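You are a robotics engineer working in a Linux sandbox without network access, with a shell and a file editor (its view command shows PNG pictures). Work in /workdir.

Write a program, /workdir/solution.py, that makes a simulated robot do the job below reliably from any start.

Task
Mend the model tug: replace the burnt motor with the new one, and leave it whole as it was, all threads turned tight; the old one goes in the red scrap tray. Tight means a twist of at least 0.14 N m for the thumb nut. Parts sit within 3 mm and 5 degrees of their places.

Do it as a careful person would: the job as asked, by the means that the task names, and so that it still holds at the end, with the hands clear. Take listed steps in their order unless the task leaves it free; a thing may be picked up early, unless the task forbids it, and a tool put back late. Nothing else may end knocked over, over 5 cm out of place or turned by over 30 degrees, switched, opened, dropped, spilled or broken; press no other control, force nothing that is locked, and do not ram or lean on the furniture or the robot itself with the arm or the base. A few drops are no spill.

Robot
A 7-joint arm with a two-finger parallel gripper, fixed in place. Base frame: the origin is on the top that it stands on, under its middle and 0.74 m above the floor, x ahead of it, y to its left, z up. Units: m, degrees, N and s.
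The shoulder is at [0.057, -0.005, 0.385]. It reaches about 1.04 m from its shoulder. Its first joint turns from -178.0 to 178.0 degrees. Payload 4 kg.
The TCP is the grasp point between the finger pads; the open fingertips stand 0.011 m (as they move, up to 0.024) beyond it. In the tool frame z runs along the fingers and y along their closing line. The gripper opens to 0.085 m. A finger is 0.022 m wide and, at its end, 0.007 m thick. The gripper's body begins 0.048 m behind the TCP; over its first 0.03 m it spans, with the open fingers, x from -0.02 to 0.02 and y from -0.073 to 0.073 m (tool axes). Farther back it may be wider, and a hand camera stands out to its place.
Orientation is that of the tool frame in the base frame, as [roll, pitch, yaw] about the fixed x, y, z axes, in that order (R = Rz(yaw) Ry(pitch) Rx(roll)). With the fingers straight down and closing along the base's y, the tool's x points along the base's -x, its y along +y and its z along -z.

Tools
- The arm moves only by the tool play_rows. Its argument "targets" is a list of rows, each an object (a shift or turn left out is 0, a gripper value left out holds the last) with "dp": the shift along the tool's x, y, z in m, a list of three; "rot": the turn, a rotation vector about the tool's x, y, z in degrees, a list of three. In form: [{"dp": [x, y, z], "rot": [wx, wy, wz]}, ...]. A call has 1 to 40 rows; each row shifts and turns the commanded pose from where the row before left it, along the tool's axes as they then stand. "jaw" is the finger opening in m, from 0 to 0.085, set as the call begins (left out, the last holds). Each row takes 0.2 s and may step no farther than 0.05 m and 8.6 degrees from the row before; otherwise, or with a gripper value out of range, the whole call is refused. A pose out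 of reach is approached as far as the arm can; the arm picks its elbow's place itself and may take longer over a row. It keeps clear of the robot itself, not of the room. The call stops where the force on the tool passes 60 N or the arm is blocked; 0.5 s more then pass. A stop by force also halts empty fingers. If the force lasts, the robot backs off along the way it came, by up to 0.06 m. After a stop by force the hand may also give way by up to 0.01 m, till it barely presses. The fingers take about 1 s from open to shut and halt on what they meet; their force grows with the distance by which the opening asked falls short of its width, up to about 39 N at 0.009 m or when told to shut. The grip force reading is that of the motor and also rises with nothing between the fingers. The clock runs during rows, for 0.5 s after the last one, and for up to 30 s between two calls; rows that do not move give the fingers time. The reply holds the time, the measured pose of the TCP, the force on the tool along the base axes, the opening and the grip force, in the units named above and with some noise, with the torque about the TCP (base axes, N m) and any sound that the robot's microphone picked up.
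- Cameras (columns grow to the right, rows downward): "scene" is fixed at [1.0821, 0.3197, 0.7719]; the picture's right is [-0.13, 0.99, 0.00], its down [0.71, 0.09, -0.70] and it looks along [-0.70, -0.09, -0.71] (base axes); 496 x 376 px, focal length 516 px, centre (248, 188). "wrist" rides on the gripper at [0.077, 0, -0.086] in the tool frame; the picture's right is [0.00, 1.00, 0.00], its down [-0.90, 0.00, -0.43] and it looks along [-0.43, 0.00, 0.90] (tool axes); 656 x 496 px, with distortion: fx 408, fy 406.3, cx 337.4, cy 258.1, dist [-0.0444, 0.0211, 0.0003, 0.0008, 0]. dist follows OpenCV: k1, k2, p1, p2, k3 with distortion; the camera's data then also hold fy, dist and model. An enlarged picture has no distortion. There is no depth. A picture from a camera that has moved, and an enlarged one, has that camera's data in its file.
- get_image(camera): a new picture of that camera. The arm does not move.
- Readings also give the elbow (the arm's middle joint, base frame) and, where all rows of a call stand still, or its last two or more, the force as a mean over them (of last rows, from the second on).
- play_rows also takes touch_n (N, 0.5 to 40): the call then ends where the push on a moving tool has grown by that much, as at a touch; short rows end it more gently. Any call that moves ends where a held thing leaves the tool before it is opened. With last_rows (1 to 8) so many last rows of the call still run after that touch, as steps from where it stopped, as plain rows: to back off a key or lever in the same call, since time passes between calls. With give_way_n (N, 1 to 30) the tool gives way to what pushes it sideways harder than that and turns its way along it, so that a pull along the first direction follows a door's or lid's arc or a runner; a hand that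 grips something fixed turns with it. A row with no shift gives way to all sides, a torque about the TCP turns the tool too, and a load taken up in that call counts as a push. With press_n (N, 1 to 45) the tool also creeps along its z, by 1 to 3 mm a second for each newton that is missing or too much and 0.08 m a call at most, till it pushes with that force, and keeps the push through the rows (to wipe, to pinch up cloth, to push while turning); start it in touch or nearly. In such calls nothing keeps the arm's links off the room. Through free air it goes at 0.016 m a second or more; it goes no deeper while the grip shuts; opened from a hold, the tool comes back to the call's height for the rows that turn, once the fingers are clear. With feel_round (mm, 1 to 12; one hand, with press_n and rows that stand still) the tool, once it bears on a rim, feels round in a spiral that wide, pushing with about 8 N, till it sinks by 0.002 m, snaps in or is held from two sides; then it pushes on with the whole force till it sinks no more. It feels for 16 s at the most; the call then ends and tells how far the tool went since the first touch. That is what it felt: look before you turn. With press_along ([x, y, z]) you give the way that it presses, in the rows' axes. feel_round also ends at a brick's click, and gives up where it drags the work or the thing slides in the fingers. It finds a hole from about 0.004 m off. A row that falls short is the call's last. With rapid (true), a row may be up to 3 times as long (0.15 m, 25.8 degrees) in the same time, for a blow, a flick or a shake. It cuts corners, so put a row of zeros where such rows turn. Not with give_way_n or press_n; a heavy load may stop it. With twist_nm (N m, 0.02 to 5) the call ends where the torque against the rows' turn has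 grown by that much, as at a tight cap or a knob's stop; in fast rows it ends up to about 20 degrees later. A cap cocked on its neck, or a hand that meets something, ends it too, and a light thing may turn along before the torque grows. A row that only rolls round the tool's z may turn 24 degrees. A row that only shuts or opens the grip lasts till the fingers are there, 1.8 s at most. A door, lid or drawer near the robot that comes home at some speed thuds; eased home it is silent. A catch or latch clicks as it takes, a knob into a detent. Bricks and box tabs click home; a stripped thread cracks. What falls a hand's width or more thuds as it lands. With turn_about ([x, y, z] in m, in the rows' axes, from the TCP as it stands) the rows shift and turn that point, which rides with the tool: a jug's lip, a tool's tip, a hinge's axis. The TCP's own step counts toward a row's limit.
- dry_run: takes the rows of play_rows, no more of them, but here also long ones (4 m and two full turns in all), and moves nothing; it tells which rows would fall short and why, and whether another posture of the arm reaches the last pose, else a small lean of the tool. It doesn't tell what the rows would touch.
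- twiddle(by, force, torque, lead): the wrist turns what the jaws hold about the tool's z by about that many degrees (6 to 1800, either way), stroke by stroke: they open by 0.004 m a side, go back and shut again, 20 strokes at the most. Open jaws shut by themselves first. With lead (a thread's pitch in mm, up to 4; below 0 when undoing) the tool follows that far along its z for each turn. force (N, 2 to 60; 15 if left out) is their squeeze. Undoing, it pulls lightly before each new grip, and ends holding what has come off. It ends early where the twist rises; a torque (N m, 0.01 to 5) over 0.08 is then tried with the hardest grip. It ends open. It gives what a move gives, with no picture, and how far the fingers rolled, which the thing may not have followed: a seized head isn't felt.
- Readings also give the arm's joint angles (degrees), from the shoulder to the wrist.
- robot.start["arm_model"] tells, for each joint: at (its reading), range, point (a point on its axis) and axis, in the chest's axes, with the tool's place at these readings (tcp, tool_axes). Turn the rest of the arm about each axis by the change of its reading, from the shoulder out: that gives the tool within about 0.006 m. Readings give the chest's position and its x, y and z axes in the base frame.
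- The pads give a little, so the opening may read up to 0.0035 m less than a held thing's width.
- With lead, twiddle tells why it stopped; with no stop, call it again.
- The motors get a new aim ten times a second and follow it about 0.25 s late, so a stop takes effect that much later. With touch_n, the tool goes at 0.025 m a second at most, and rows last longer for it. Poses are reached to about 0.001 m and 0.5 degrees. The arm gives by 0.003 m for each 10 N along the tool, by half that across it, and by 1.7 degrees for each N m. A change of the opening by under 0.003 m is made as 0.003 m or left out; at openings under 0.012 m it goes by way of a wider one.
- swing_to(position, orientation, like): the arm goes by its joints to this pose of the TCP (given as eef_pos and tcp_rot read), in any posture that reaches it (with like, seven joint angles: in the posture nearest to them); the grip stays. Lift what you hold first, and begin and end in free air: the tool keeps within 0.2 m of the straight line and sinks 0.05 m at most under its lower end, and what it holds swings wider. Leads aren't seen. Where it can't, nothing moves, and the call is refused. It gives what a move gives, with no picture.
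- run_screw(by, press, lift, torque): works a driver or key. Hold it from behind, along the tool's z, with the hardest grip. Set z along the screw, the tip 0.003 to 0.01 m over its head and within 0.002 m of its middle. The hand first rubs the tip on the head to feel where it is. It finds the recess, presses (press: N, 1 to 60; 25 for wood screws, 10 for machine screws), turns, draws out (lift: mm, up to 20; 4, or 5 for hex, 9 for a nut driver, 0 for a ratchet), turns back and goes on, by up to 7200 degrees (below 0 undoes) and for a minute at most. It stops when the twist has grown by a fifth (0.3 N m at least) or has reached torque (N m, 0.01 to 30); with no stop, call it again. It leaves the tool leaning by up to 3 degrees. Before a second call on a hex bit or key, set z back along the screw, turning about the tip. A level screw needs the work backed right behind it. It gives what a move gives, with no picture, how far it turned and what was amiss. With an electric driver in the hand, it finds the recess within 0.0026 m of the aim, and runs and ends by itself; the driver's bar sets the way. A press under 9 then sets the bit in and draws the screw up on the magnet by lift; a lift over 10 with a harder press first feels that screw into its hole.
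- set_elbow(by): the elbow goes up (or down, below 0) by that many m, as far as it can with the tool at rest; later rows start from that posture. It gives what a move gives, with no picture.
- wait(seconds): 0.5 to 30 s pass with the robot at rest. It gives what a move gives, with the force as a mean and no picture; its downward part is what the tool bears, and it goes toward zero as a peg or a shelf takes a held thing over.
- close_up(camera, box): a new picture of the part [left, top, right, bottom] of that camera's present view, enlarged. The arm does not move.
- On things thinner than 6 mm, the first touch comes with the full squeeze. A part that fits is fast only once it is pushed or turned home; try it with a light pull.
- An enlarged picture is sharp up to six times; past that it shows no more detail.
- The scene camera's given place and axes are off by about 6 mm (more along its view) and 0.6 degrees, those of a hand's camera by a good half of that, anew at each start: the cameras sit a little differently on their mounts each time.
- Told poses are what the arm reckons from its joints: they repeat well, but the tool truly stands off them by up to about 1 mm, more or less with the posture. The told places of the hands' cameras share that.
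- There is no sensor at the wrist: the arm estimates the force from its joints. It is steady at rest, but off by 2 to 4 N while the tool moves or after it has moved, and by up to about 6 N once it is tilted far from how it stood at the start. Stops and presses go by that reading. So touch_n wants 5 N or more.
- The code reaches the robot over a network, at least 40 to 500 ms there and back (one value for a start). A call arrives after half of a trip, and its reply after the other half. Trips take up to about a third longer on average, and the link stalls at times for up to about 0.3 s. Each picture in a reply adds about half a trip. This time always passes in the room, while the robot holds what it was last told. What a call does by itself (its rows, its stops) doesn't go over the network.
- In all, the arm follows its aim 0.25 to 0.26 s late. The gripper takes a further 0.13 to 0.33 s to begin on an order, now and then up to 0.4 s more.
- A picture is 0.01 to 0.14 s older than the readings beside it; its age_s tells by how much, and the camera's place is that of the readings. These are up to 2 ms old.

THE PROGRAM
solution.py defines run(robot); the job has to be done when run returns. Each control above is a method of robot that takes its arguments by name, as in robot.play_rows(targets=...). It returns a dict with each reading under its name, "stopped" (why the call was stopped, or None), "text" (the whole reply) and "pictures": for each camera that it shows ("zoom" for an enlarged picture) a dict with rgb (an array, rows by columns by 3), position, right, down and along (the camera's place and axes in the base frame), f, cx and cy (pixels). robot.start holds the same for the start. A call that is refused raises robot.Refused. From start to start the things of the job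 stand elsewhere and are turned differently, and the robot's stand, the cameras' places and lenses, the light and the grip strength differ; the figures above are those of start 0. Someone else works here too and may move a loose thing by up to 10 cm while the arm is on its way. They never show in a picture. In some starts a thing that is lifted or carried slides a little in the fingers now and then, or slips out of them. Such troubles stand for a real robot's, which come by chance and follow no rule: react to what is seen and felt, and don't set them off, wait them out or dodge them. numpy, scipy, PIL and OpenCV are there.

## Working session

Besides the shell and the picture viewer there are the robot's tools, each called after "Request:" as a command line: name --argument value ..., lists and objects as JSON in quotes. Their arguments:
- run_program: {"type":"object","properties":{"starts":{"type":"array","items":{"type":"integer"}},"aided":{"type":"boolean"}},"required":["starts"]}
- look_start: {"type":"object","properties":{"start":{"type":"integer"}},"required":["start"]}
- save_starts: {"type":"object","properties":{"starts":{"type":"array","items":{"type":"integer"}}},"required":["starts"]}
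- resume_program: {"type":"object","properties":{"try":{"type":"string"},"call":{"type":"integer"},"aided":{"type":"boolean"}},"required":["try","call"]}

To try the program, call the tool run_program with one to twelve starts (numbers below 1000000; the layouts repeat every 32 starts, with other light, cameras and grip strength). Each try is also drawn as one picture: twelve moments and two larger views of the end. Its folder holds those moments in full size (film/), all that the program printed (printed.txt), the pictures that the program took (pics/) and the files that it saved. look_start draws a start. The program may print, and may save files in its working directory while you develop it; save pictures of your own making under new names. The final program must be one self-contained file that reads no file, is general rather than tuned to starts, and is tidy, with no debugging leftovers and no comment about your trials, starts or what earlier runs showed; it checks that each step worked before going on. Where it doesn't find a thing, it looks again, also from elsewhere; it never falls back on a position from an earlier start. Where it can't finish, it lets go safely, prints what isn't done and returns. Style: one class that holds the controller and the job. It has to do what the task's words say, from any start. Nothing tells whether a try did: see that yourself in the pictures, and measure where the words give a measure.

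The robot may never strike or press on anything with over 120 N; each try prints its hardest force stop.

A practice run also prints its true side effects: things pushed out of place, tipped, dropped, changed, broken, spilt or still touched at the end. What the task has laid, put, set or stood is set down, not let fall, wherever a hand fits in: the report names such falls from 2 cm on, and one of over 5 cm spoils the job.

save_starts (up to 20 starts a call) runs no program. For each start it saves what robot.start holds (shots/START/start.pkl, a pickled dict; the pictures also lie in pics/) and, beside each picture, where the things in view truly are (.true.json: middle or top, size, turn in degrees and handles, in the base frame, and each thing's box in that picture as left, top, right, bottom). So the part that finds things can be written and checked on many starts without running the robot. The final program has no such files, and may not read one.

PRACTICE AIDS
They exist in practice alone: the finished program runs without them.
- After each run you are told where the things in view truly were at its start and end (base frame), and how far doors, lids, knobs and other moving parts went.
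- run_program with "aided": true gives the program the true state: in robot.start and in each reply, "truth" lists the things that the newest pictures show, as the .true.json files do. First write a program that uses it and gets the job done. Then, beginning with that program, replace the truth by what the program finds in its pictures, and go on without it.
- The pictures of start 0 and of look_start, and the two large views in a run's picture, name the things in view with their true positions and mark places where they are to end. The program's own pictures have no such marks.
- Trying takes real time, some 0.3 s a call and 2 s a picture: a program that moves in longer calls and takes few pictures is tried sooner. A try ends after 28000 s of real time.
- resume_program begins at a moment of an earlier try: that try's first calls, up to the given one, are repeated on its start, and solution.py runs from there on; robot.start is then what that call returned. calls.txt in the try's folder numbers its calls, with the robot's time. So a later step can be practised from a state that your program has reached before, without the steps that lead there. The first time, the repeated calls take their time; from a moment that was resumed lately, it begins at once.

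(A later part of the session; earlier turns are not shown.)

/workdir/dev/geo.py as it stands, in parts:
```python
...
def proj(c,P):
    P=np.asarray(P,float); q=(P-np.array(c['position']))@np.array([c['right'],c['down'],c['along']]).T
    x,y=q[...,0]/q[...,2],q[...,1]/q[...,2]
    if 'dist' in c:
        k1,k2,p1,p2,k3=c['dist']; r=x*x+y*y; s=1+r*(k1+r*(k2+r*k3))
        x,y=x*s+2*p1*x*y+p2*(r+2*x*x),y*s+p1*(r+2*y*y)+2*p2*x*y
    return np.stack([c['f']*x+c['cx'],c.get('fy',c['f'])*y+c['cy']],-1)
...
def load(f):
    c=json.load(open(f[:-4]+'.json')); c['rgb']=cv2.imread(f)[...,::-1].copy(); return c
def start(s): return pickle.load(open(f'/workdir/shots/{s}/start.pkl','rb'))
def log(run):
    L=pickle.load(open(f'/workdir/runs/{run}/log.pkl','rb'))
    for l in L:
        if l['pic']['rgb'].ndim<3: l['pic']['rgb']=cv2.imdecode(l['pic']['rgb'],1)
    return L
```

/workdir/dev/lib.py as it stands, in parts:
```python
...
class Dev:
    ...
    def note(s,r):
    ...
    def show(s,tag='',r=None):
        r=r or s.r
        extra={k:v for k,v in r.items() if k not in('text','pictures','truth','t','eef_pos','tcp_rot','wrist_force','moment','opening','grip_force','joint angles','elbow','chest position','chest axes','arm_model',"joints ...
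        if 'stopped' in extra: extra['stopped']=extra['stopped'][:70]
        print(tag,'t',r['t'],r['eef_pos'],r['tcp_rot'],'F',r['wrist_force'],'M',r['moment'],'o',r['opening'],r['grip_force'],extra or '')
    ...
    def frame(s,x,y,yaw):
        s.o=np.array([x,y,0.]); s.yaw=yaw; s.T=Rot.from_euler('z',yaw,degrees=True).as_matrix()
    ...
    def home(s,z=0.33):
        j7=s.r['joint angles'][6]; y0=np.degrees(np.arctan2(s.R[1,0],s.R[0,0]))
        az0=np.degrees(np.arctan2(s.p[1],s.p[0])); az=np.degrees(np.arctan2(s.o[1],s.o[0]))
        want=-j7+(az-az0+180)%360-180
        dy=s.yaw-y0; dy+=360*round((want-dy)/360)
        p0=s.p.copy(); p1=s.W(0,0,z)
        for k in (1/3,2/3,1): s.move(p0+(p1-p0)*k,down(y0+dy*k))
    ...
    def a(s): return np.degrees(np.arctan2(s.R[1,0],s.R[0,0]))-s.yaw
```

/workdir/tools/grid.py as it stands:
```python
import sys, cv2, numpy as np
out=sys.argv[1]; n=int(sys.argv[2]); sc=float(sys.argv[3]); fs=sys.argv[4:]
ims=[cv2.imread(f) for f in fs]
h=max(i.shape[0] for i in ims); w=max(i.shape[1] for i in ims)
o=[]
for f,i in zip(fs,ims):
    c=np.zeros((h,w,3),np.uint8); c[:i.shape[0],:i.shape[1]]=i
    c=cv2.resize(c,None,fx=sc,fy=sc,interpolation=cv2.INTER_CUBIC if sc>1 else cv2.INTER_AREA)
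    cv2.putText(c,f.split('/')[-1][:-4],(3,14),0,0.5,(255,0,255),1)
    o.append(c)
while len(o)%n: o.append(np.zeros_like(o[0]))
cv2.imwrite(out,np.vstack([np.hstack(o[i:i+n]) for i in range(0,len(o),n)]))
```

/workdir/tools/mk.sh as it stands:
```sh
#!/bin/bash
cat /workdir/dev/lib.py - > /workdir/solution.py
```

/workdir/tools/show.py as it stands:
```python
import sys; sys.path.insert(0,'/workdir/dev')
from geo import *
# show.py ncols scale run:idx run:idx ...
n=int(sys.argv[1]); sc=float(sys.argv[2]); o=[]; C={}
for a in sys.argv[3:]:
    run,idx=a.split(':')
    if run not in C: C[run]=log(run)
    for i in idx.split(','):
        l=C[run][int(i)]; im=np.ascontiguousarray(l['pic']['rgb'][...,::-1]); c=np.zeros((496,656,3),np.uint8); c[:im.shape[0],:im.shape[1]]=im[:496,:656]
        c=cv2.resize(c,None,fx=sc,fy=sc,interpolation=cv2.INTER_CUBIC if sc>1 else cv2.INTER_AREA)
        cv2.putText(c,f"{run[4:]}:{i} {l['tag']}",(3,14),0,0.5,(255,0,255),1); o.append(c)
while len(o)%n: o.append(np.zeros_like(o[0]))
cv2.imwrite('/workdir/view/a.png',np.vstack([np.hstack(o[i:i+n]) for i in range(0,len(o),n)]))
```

View /workdir/view/a.png

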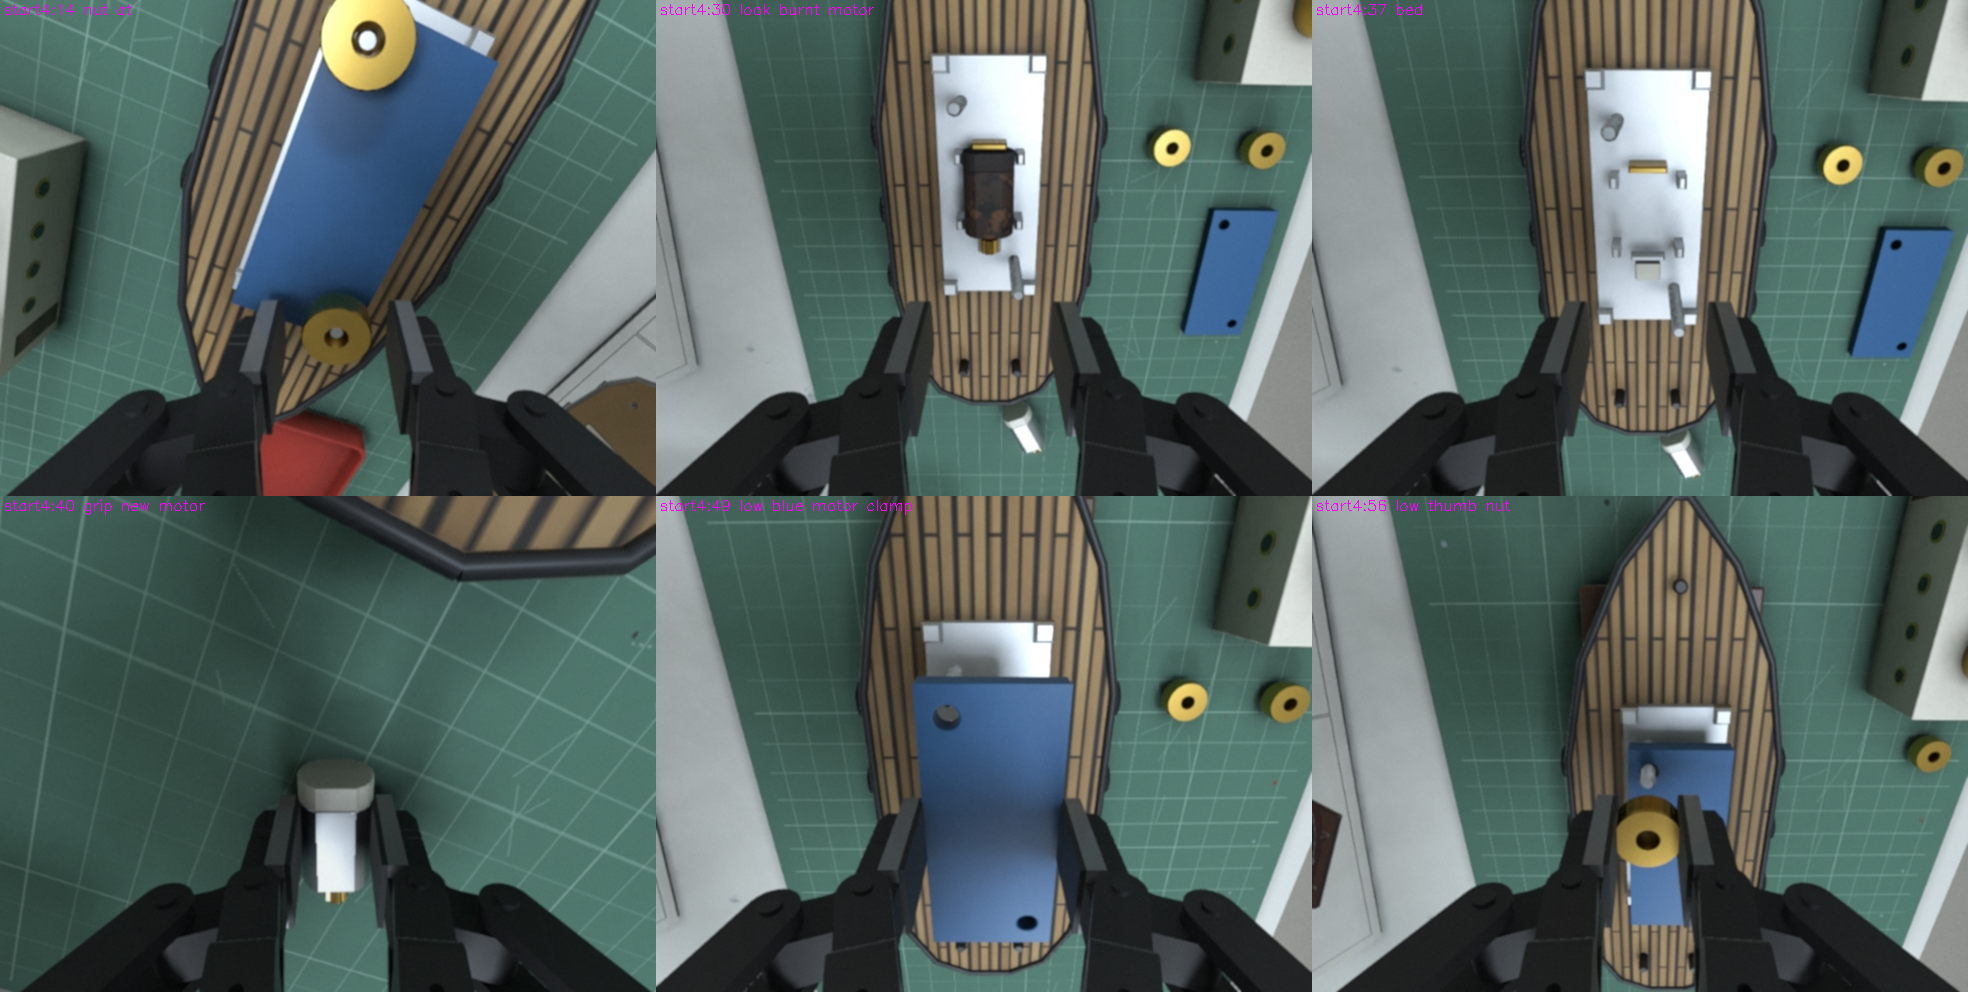

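```bash
cd /workdir
tools/mk.sh <<'E'
import pickle
def run(robot):
    d=Dev(robot); h=d.truth['tug deckhouse']; d.frame(*h['centre'][:2],h['yaw'])
    print({k:(v if k!='pictures' else 0) for k,v in robot.start.items() if k in('arm_model',)})
    d.home(0.25)
    cp,cR=d.p.copy(),d.R.copy()
    def step(dp=(0,0,0),rot=(0,0,0),n=1,**kw):
        nonlocal cp,cR
        for i in range(n):
            cp=cp+cR@np.array(dp,float); cR=cR@Rot.from_rotvec(rot,degrees=True).as_matrix()
        r=d.note(robot.play_rows(targets=[{'dp':list(dp),'rot':list(rot)}]*n,**kw))
        return '%5.1f %5.1f %5.1f|%4.1f %4.1f %4.1f'%(*(cR.T@(d.p-cp)*1000),*Rot.from_matrix(cR.T@d.R).as_rotvec(degrees=True))
    print('still',*[step() for i in range(3)],sep='  ; ')
    print('x.3',*[step((0.0003,0,0)) for i in range(5)],sep='  ; ')
    print('x-.3',*[step((-0.0003,0,0)) for i in range(5)],sep='  ; ')
    print('y1',*[step((0,0.001,0)) for i in range(4)],sep='  ; ')
    print('z3',*[step((0,0,0.003)) for i in range(5)],sep='  ; ')
    print('z-3',*[step((0,0,-0.003)) for i in range(5)],sep='  ; ')
    print('z10',*[step((0,0,0.002),n=5) for i in range(4)],sep='  ; ')
    print('z-10',*[step((0,0,-0.002),n=5) for i in range(4)],sep='  ; ')
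    print('r',*[step(rot=(0,0,0.3)) for i in range(4)],sep='  ; ')
    print('R',*[step(rot=(0,0,20),n=2) for i in range(3)],sep='  ; ')
    print('-R',*[step(rot=(0,0,-20),n=2) for i in range(3)],sep='  ; ')
    for i in range(2): d.note(robot.wait(seconds=1)); print('wait',cR.T@(d.p-cp)*1000)
    print(robot.dry_run(targets=[{'dp':[0,0,0.02]}]))
    print(robot.dry_run(targets=[{'dp':[-0.36,0,0]},{'dp':[0,0,0.17]}]))
    print(robot.dry_run(targets=[{'rot':[0,0,100]},{'rot':[0,0,100]},{'dp':[0,0,0.05]}]))
    print(d.r['text'])
E
```

```text
(no output)
```

Request:
run_program --starts '[4]' --aided true

```text
start 4: the program ran to its end; ended at 67 s after 53 calls; force stops 0; side effects: none; picture: runs/021_start4/film.png
truly, at the start (base frame, m): new motor middle [0.281, -0.174, 0.02], turned 24.0 degrees; tug deckhouse middle [0.51, -0.143, 0.102], turned 0.0 degrees; tug wheelhouse middle [0.544, -0.143, 0.143], turned 0.0 degrees; yellow funnel middle [0.48, -0.143, 0.143], turned 0.0 degrees; tug tray top [0.745, -0.093, 0.014], turned 0.0 degrees; leaflet middle [0.559, 0.166, 0.133], turned -9.0 degrees; tug hull middle [0.51, -0.143, 0.062], turned 0.0 degrees; tug repair board middle [0.51, -0.173, 0.005], turned 0.0 degrees; red scrap tray middle [0.745, -0.093, 0.021], turned 0.0 degrees
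truly, at the end (base frame, m): new motor middle [0.281, -0.174, 0.02], turned 24.0 degrees; tug deckhouse middle [0.51, -0.143, 0.102], turned 0.0 degrees; tug wheelhouse middle [0.544, -0.143, 0.143], turned 0.0 degrees; yellow funnel middle [0.48, -0.143, 0.143], turned 0.0 degrees; tug tray top [0.745, -0.093, 0.014], turned 0.0 degrees; tug hull middle [0.51, -0.143, 0.062], turned 0.0 degrees; tug repair board middle [0.51, -0.173, 0.005], turned 0.0 degrees; red scrap tray middle [0.745, -0.093, 0.021], turned 0.0 degrees; leaflet middle [0.559, 0.166, 0.133], turned -9.0 degrees
llow funnel', 'centre': [0.48, -0.143, 0.143], 'size': [0.028, 0.027, 0.04], 'yaw': 0.0, 'tilt': 0, 'foot_top_z': [0.123, 0.163]}, {'name': 'tug tray', 'top': [0.745, -0.093, 0.014], 'size': [0.114, 0.084], 'yaw': 0.0}, {'name': 'tug hull', 'centre': [0.51, -0.143, 0.062], 'size': [0.29, 0.116, 0.104], 'yaw': 0.0, 'tilt': 0, 'foot_top_z': [0.01, 0.114]}, {'name': 'tug repair board', 'centre': [0.51, -0.173, 0.005], 'size': [0.76, 0.36, 0.01], 'yaw': 0.0, 'tilt': 0, 'foot_top_z': [0.0, 0.01]}, {'name': 'red scrap tray', 'centre': [0.745, -0.093, 0.021], 'size': [0.12, 0.09, 0.022], 'yaw': 0.0, 'tilt': 0, 'foot_top_z': [0.01, 0.032]}, {'name': 'leaflet', 'centre': [0.559, 0.166, 0.133], 'size': [0.42, 0.193, 0.265], 'yaw': -9.0, 'tilt': 0, 'foot_top_z': [0.0, 0.265]}], 'pictures': {}}
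{'stopped': None, 'text': 'every row is in reach', 'every row is in reach': '', 'truth': [{'name': 'new motor', 'centre': [0.281, -0.174, 0.02], 'size': [0.051, 0.024, 0.02], 'yaw': 24.0, 'tilt': 0, 'foot_top_z': [0.01, 0.03]}, {'name': 'tug deckhouse', 'centre': [0.51, -0.143, 0.102], 'size': [0.127, 0.058, 0.06], 'yaw': 0.0, 'tilt': 0, 'foot_top_z': [0.072, 0.132]}, {'name': 'tug wheelhouse', 'centre': [0.544, -0.143, 0.143], 'size': [0.046, 0.044, 0.04], 'yaw': 0.0, 'tilt': 0, 'foot_top_z': [0.123, 0.163]}, {'name': 'yellow funnel', 'centre': [0.48, -0.143, 0.143], 'size': [0.028, 0.027, 0.04], 'yaw': 0.0, 'tilt': 0, 'foot_top_z': [0.123, 0.163]}, {'name': 'tug tray', 'top': [0.745, -0.093, 0.014], 'size': [0.114, 0.084], 'yaw': 0.0}, {'name': 'tug hull', 'centre': [0.51, -0.143, 0.062], 'size': [0.29, 0.116, 0.104], 'yaw': 0.0, 'tilt': 0, 'foot_top_z': [0.01, 0.114]}, {'name': 'tug repair board', 'centre': [0.51, -0.173, 0.005], 'size': [0.76, 0.36, 0.01], 'yaw': 0.0, 'tilt': 0, 'foot_top_z': [0.0, 0.01]}, {'name': 'red scrap tray', 'centre': [0.745, -0.093, 0.021], 'size': [0.12, 0.09, 0.022], 'yaw': 0.0, 'tilt': 0, 'foot_top_z': [0.01, 0.032]}, {'name': 'leaflet', 'centre': [0.559, 0.166, 0.133], 'size': [0.42, 0.193, 0.265], 'yaw': -9.0, 'tilt': 0, 'foot_top_z': [0.0, 0.265]}], 'pictures': {}}
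t: 65.5
eef_pos: [0.5097, -0.1473, 0.251]
tcp_rot: [179.7, 0.0, -0.8]
wrist_force: [-1.7, 0.5, 1.5]
mean force: [-1.67, 0.5, 1.61]
moment: [-0.06, -0.27, 0.03]
opening: 0.085
grip_force: 0.0
joint angles: [-21.1, 31.4, -4.5, 94.6, 3.2, 54.1, 14.5]
elbow: [0.2621, -0.084, 0.744]
chest position: [0.0002, 0.0001, 0.3849]
chest axes: [[1.0, 0.0, 0.0], [0.0, 1.0, 0.0], [0.0, 0.0, 1.0]]
```

```bash
cd /workdir; sed "s/, 'truth.*//" runs/021_start4/printed.txt | cut -c1-1500 | head -18
```

```text
{'arm_model': {'at': [-26.81, 35.42, -52.98, 80.39, 28.29, 78.12, 153.27], 'range': [[-175.0, 175.0], [-126.0, 126.0], [-175.0, 175.0], [2.0, 145.0], [-175.0, 175.0], [-117.0, 117.0], [-175.0, 175.0]], 'point': [[0.06, 0.0, -0.1283], [0.0576, -0.0048, 0.0], [0.1635, -0.0655, 0.1715], [0.2704, -0.1152, 0.3459], [0.4504, -0.018, 0.3055], [0.5428, 0.0289, 0.2835], [0.5425, 0.0287, 0.116]], 'axis': [[0.0, 0.0, 1.0], [0.451, 0.8925, 0.0], [-0.5172, 0.2613, -0.815], [-0.3093, 0.8308, 0.4627], [-0.8732, -0.4409, 0.2079], [-0.4509, 0.8926, -0.0011], [0.0015, 0.0019, 1.0]], 'slides': [False, False, False, False, False, False, False], 'tcp': [0.5423, 0.0284, -0.026], 'tool_axes': [[-1.0, -0.0013, 0.0015], [-0.0013, 1.0, -0.0019], [-0.0015, -0.0019, -1.0]]}}
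still  ;   0.0  -0.3  -0.4| 0.0  0.1 -0.2  ;   0.0  -0.3  -0.3| 0.0  0.1 -0.2  ;   0.0  -0.3  -0.4| 0.0  0.1 -0.2
x.3  ;  -0.3  -0.3  -0.4| 0.0  0.1 -0.2  ;   0.3   0.3  -0.2| 0.0  0.1 -0.2  ;   0.6  -0.4  -0.2| 0.0  0.1 -0.2  ;   0.2  -0.3  -0.1| 0.0  0.1 -0.2  ;  -0.1  -0.3  -0.1| 0.0  0.1 -0.2
x-.3  ;   0.2  -0.4  -0.1| 0.0  0.1 -0.2  ;   0.5  -0.3  -0.1| 0.0  0.1 -0.2  ;   0.8  -0.4  -0.1| 0.0  0.1 -0.2  ;  -0.5  -0.1  -0.1| 0.0  0.1 -0.2  ;  -0.1  -0.1  -0.2| 0.0  0.1 -0.2
y1  ;   0.2   0.2   0.0| 0.0  0.1 -0.2  ;   0.2  -0.9   0.1| 0.0  0.1 -0.2  ;   0.2  -0.1  -0.1| 0.0  0.1 -0.2  ;  -0.2  -0.5   0.3| 0.0  0.1 -0.2
z3  ;   0.4  -0.0   0.1| 0.0  0.0 -0.2  ;  -0.1  -0.3   0.2| 0.0  0.0 -0.2  ;   0.5  -0.4   0.0| 0.0  0.0 -0.2  ;   0.7  -0.2   0.1| 0.0  0.0 -0.2  ;   0.3  -0.5   0.1| 0.0  0.0 -0.2
z-3  ;   0.7  -0.2  -0.5| 0.0  0.1 -0.2  ;   0.3  -0.2  -0.3| 0.0  0.1 -0.2  ;   0.2  -0.3  -0.1| 0.0  0.1 -0.2  ;   0.4  -0.3  -0.3| 0.0  0.1 -0.2  ;   0.2  -0.5  -0.4| 0.0  0.1 -0.2
z10  ;  -0.1  -0.4   0.4| 0.0  0.0 -0.2  ;   0.1  -0.4   0.1| 0.0  0.0 -0.2  ;  -0.2  -0.4   0.1| 0.0  0.0 -0.2  ;   0.3  -0.6   0.0| 0.0  0.0 -0.2
z-10  ;   0.1  -0.1  -0.2| 0.0  0.1 -0.2  ;   0.4  -0.1  -0.5| 0.0  0.1 -0.2  ;   0.4  -0.1  -1.1| 0.0  0.1 -0.2  ;   0.2  -0.2   0.2| 0.0  0.1 -0.2
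r  ;   0.1  -0.2   0.3|-0.0  0.1  0.0  ;   0.1  -0.2   0.2|-0.0  0.1 -0.3  ;   0.1  -0.2   0.2|-0.0  0.1 -0.1  ;   0.1  -0.1   0.2|-0.0  0.1 -0.4
R  ;  -0.2  -1.1  -0.5| 0.1 -0.1 -0.0  ;  -0.1   0.4  -0.4| 0.2 -0.0  0.3  ;  -0.9   0.3  -0.1| 0.2  0.3 -0.1
-R  ;   0.0  -0.7  -0.6| 0.2 -0.1 -0.4  ;   0.8   0.1  -0.6| 0.2 -0.1 -0.2  ;   0.3  -0.3  -0.4|-0.1 -0.1 -0.3
wait [ 0.2899 -0.2042 -0.3862]
wait [ 0.2899 -0.2042 -0.3862]
{'stopped': None, 'text': 'every row is in reach', 'every row is in reach': ''
{'stopped': None, 'text': 'would fall short: row 2 (row 2: joint 4 at its end (1 is at the shoulder); short by 0.167 m and 0.0 degrees; no clear posture reaches the last pose from here; it does with the tool turned by [15.0, 0.0, 0.0] degrees about the base axes)', 'would fall short': 'row 2 (row 2: joint 4 at its end (1 is at the shoulder); short by 0.167 m and 0.0 degrees; no clear posture reaches the last pose from here; it does with the tool turned by [15.0, 0.0, 0.0] degrees about the base axes)'
{'stopped': None, 'text': 'every row is in reach', 'every row is in reach': ''
t: 65.5
```

```bash
cd /workdir; cat > /tmp/a.py <<'E'
import sys; sys.path.insert(0,'dev')
from geo import *
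from scipy.spatial.transform import Rotation as Rot
L=log('020_start4'); t=L[0]['truth']['tug deckhouse']; o=np.array(t['centre'])*[1,1,0]; T=Rot.from_euler('z',t['yaw'],degrees=True).as_matrix()
out=[]
for i,z in ((11,0.076),(12,0.076),(37,0.075)):
    c=L[i]['pic']; k=5000
    X,Y=np.meshgrid(np.arange(-0.16,0.16,1/k),np.arange(0.066,-0.066,-1/k))
    P=np.stack([X,Y,0*X+z],-1)@T.T+o; uv=proj(c,P).astype(np.float32)
    im=cv2.remap(c['rgb'][...,::-1],uv[...,0],uv[...,1],cv2.INTER_CUBIC)
    for x in np.arange(-0.15,0.16,0.01): cv2.line(im,(int((x+0.16)*k),0),(int((x+0.16)*k),8),(255,0,255)); cv2.putText(im,str(round(x*1000)),(int((x+0.16)*k)-10,20),0,0.35,(255,255,0))
    for y in np.arange(-0.06,0.061,0.01): cv2.line(im,(0,int((0.066-y)*k)),(8,int((0.066-y)*k)),(255,0,255)); cv2.putText(im,str(round(y*1000)),(10,int((0.066-y)*k)+4),0,0.35,(255,255,0))
    out.append(im)
cv2.imwrite('view/a.png',np.vstack(out))
E
python3 /tmp/a.py; ls runs/012_start1/pics runs/013_start1/pics runs/006_start1/pics | tr '\n' ' ' | sed 's/[0-9]*_[a-z]*.json//g;s/[0-9]*_[a-z]*.true.json//g' | cut -c1-1500
```

```text
runs/006_start1/pics:  000_scene.png  000_wrist.png  005_wrist.png  008_wrist.png  011_wrist.png  012_scene.png  014_wrist.png  022_wrist.png  023_scene.png  025_wrist.png  026_scene.png  runs/012_start1/pics:  140_wrist.png  142_wrist.png  145_wrist.png  152_wrist.png  154_wrist.png  155_zoom.png  156_zoom.png  159_wrist.png  160_zoom.png  164_wrist.png  runs/013_start1/pics:  169_wrist.png  173_wrist.png  174_zoom.png  179_wrist.png  183_wrist.png  192_wrist.png  194_wrist.png  197_wrist.png  207_wrist.png  208_zoom.png  210_wrist.png  211_zoom.png 
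```

View /workdir/view/a.png

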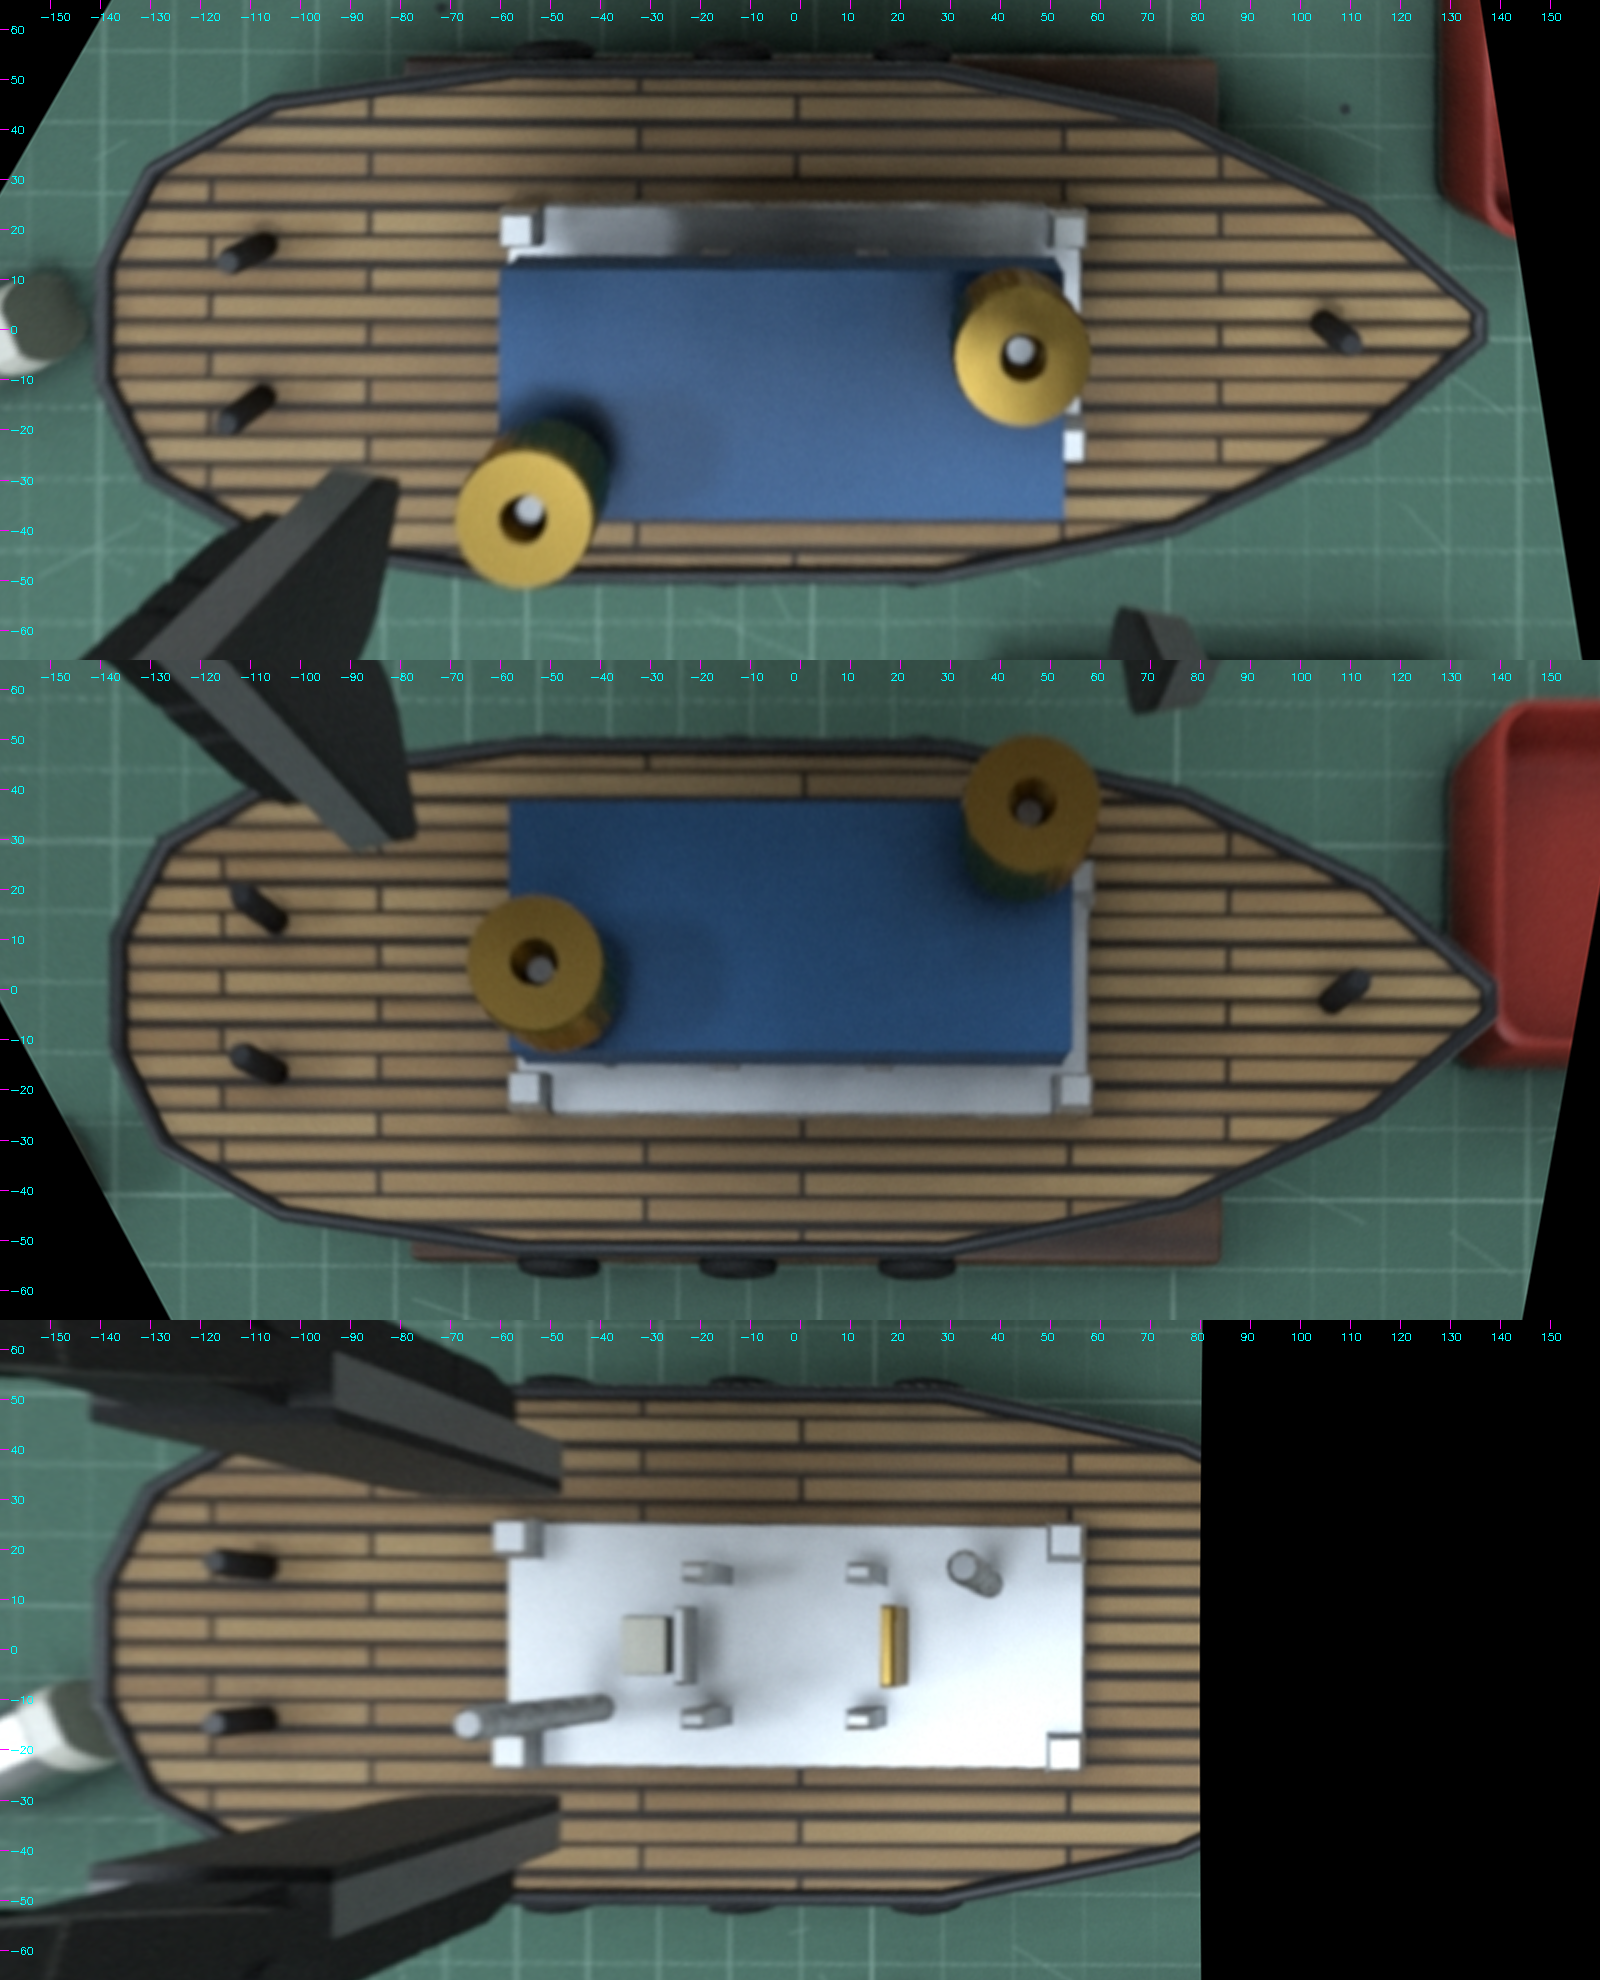

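```bash
cd /workdir; python3 tools/grid.py view/a.png 3 1 runs/012_start1/pics/{155,156,160}_zoom.png runs/013_start1/pics/{174,208,211}_zoom.png; python3 -c "
import json
for f in ('012_start1/pics/155','012_start1/pics/160','013_start1/pics/174'): print(json.load(open('/workdir/runs/'+f+'_zoom.json')))" | cut -c1-500
```

```text
{'position': [0.537, -0.144, 0.2365], 'right': [0.0001, -1.0, -0.0017], 'down': [-0.9038, -0.0009, 0.4278], 'along': [-0.4279, 0.0015, -0.9038], 'f': 1199.9, 'cx': 320.6, 'cy': 654.5, 'age_s': 0.036}
{'position': [0.5104, -0.2401, 0.2141], 'right': [-1.0, -0.0036, -0.0021], 'down': [-0.0041, 0.7627, 0.6468], 'along': [-0.0007, 0.6468, -0.7627], 'f': 947.3, 'cx': 322.1, 'cy': 303.1, 'age_s': 0.02}
{'position': [0.5877, -0.143, 0.2455], 'right': [-0.0006, -1.0, 0.0071], 'down': [-0.9029, 0.0036, 0.4299], 'along': [-0.43, -0.0061, -0.9028], 'f': 1008.8, 'cx': 321.6, 'cy': 45.1, 'age_s': 0.04}
```

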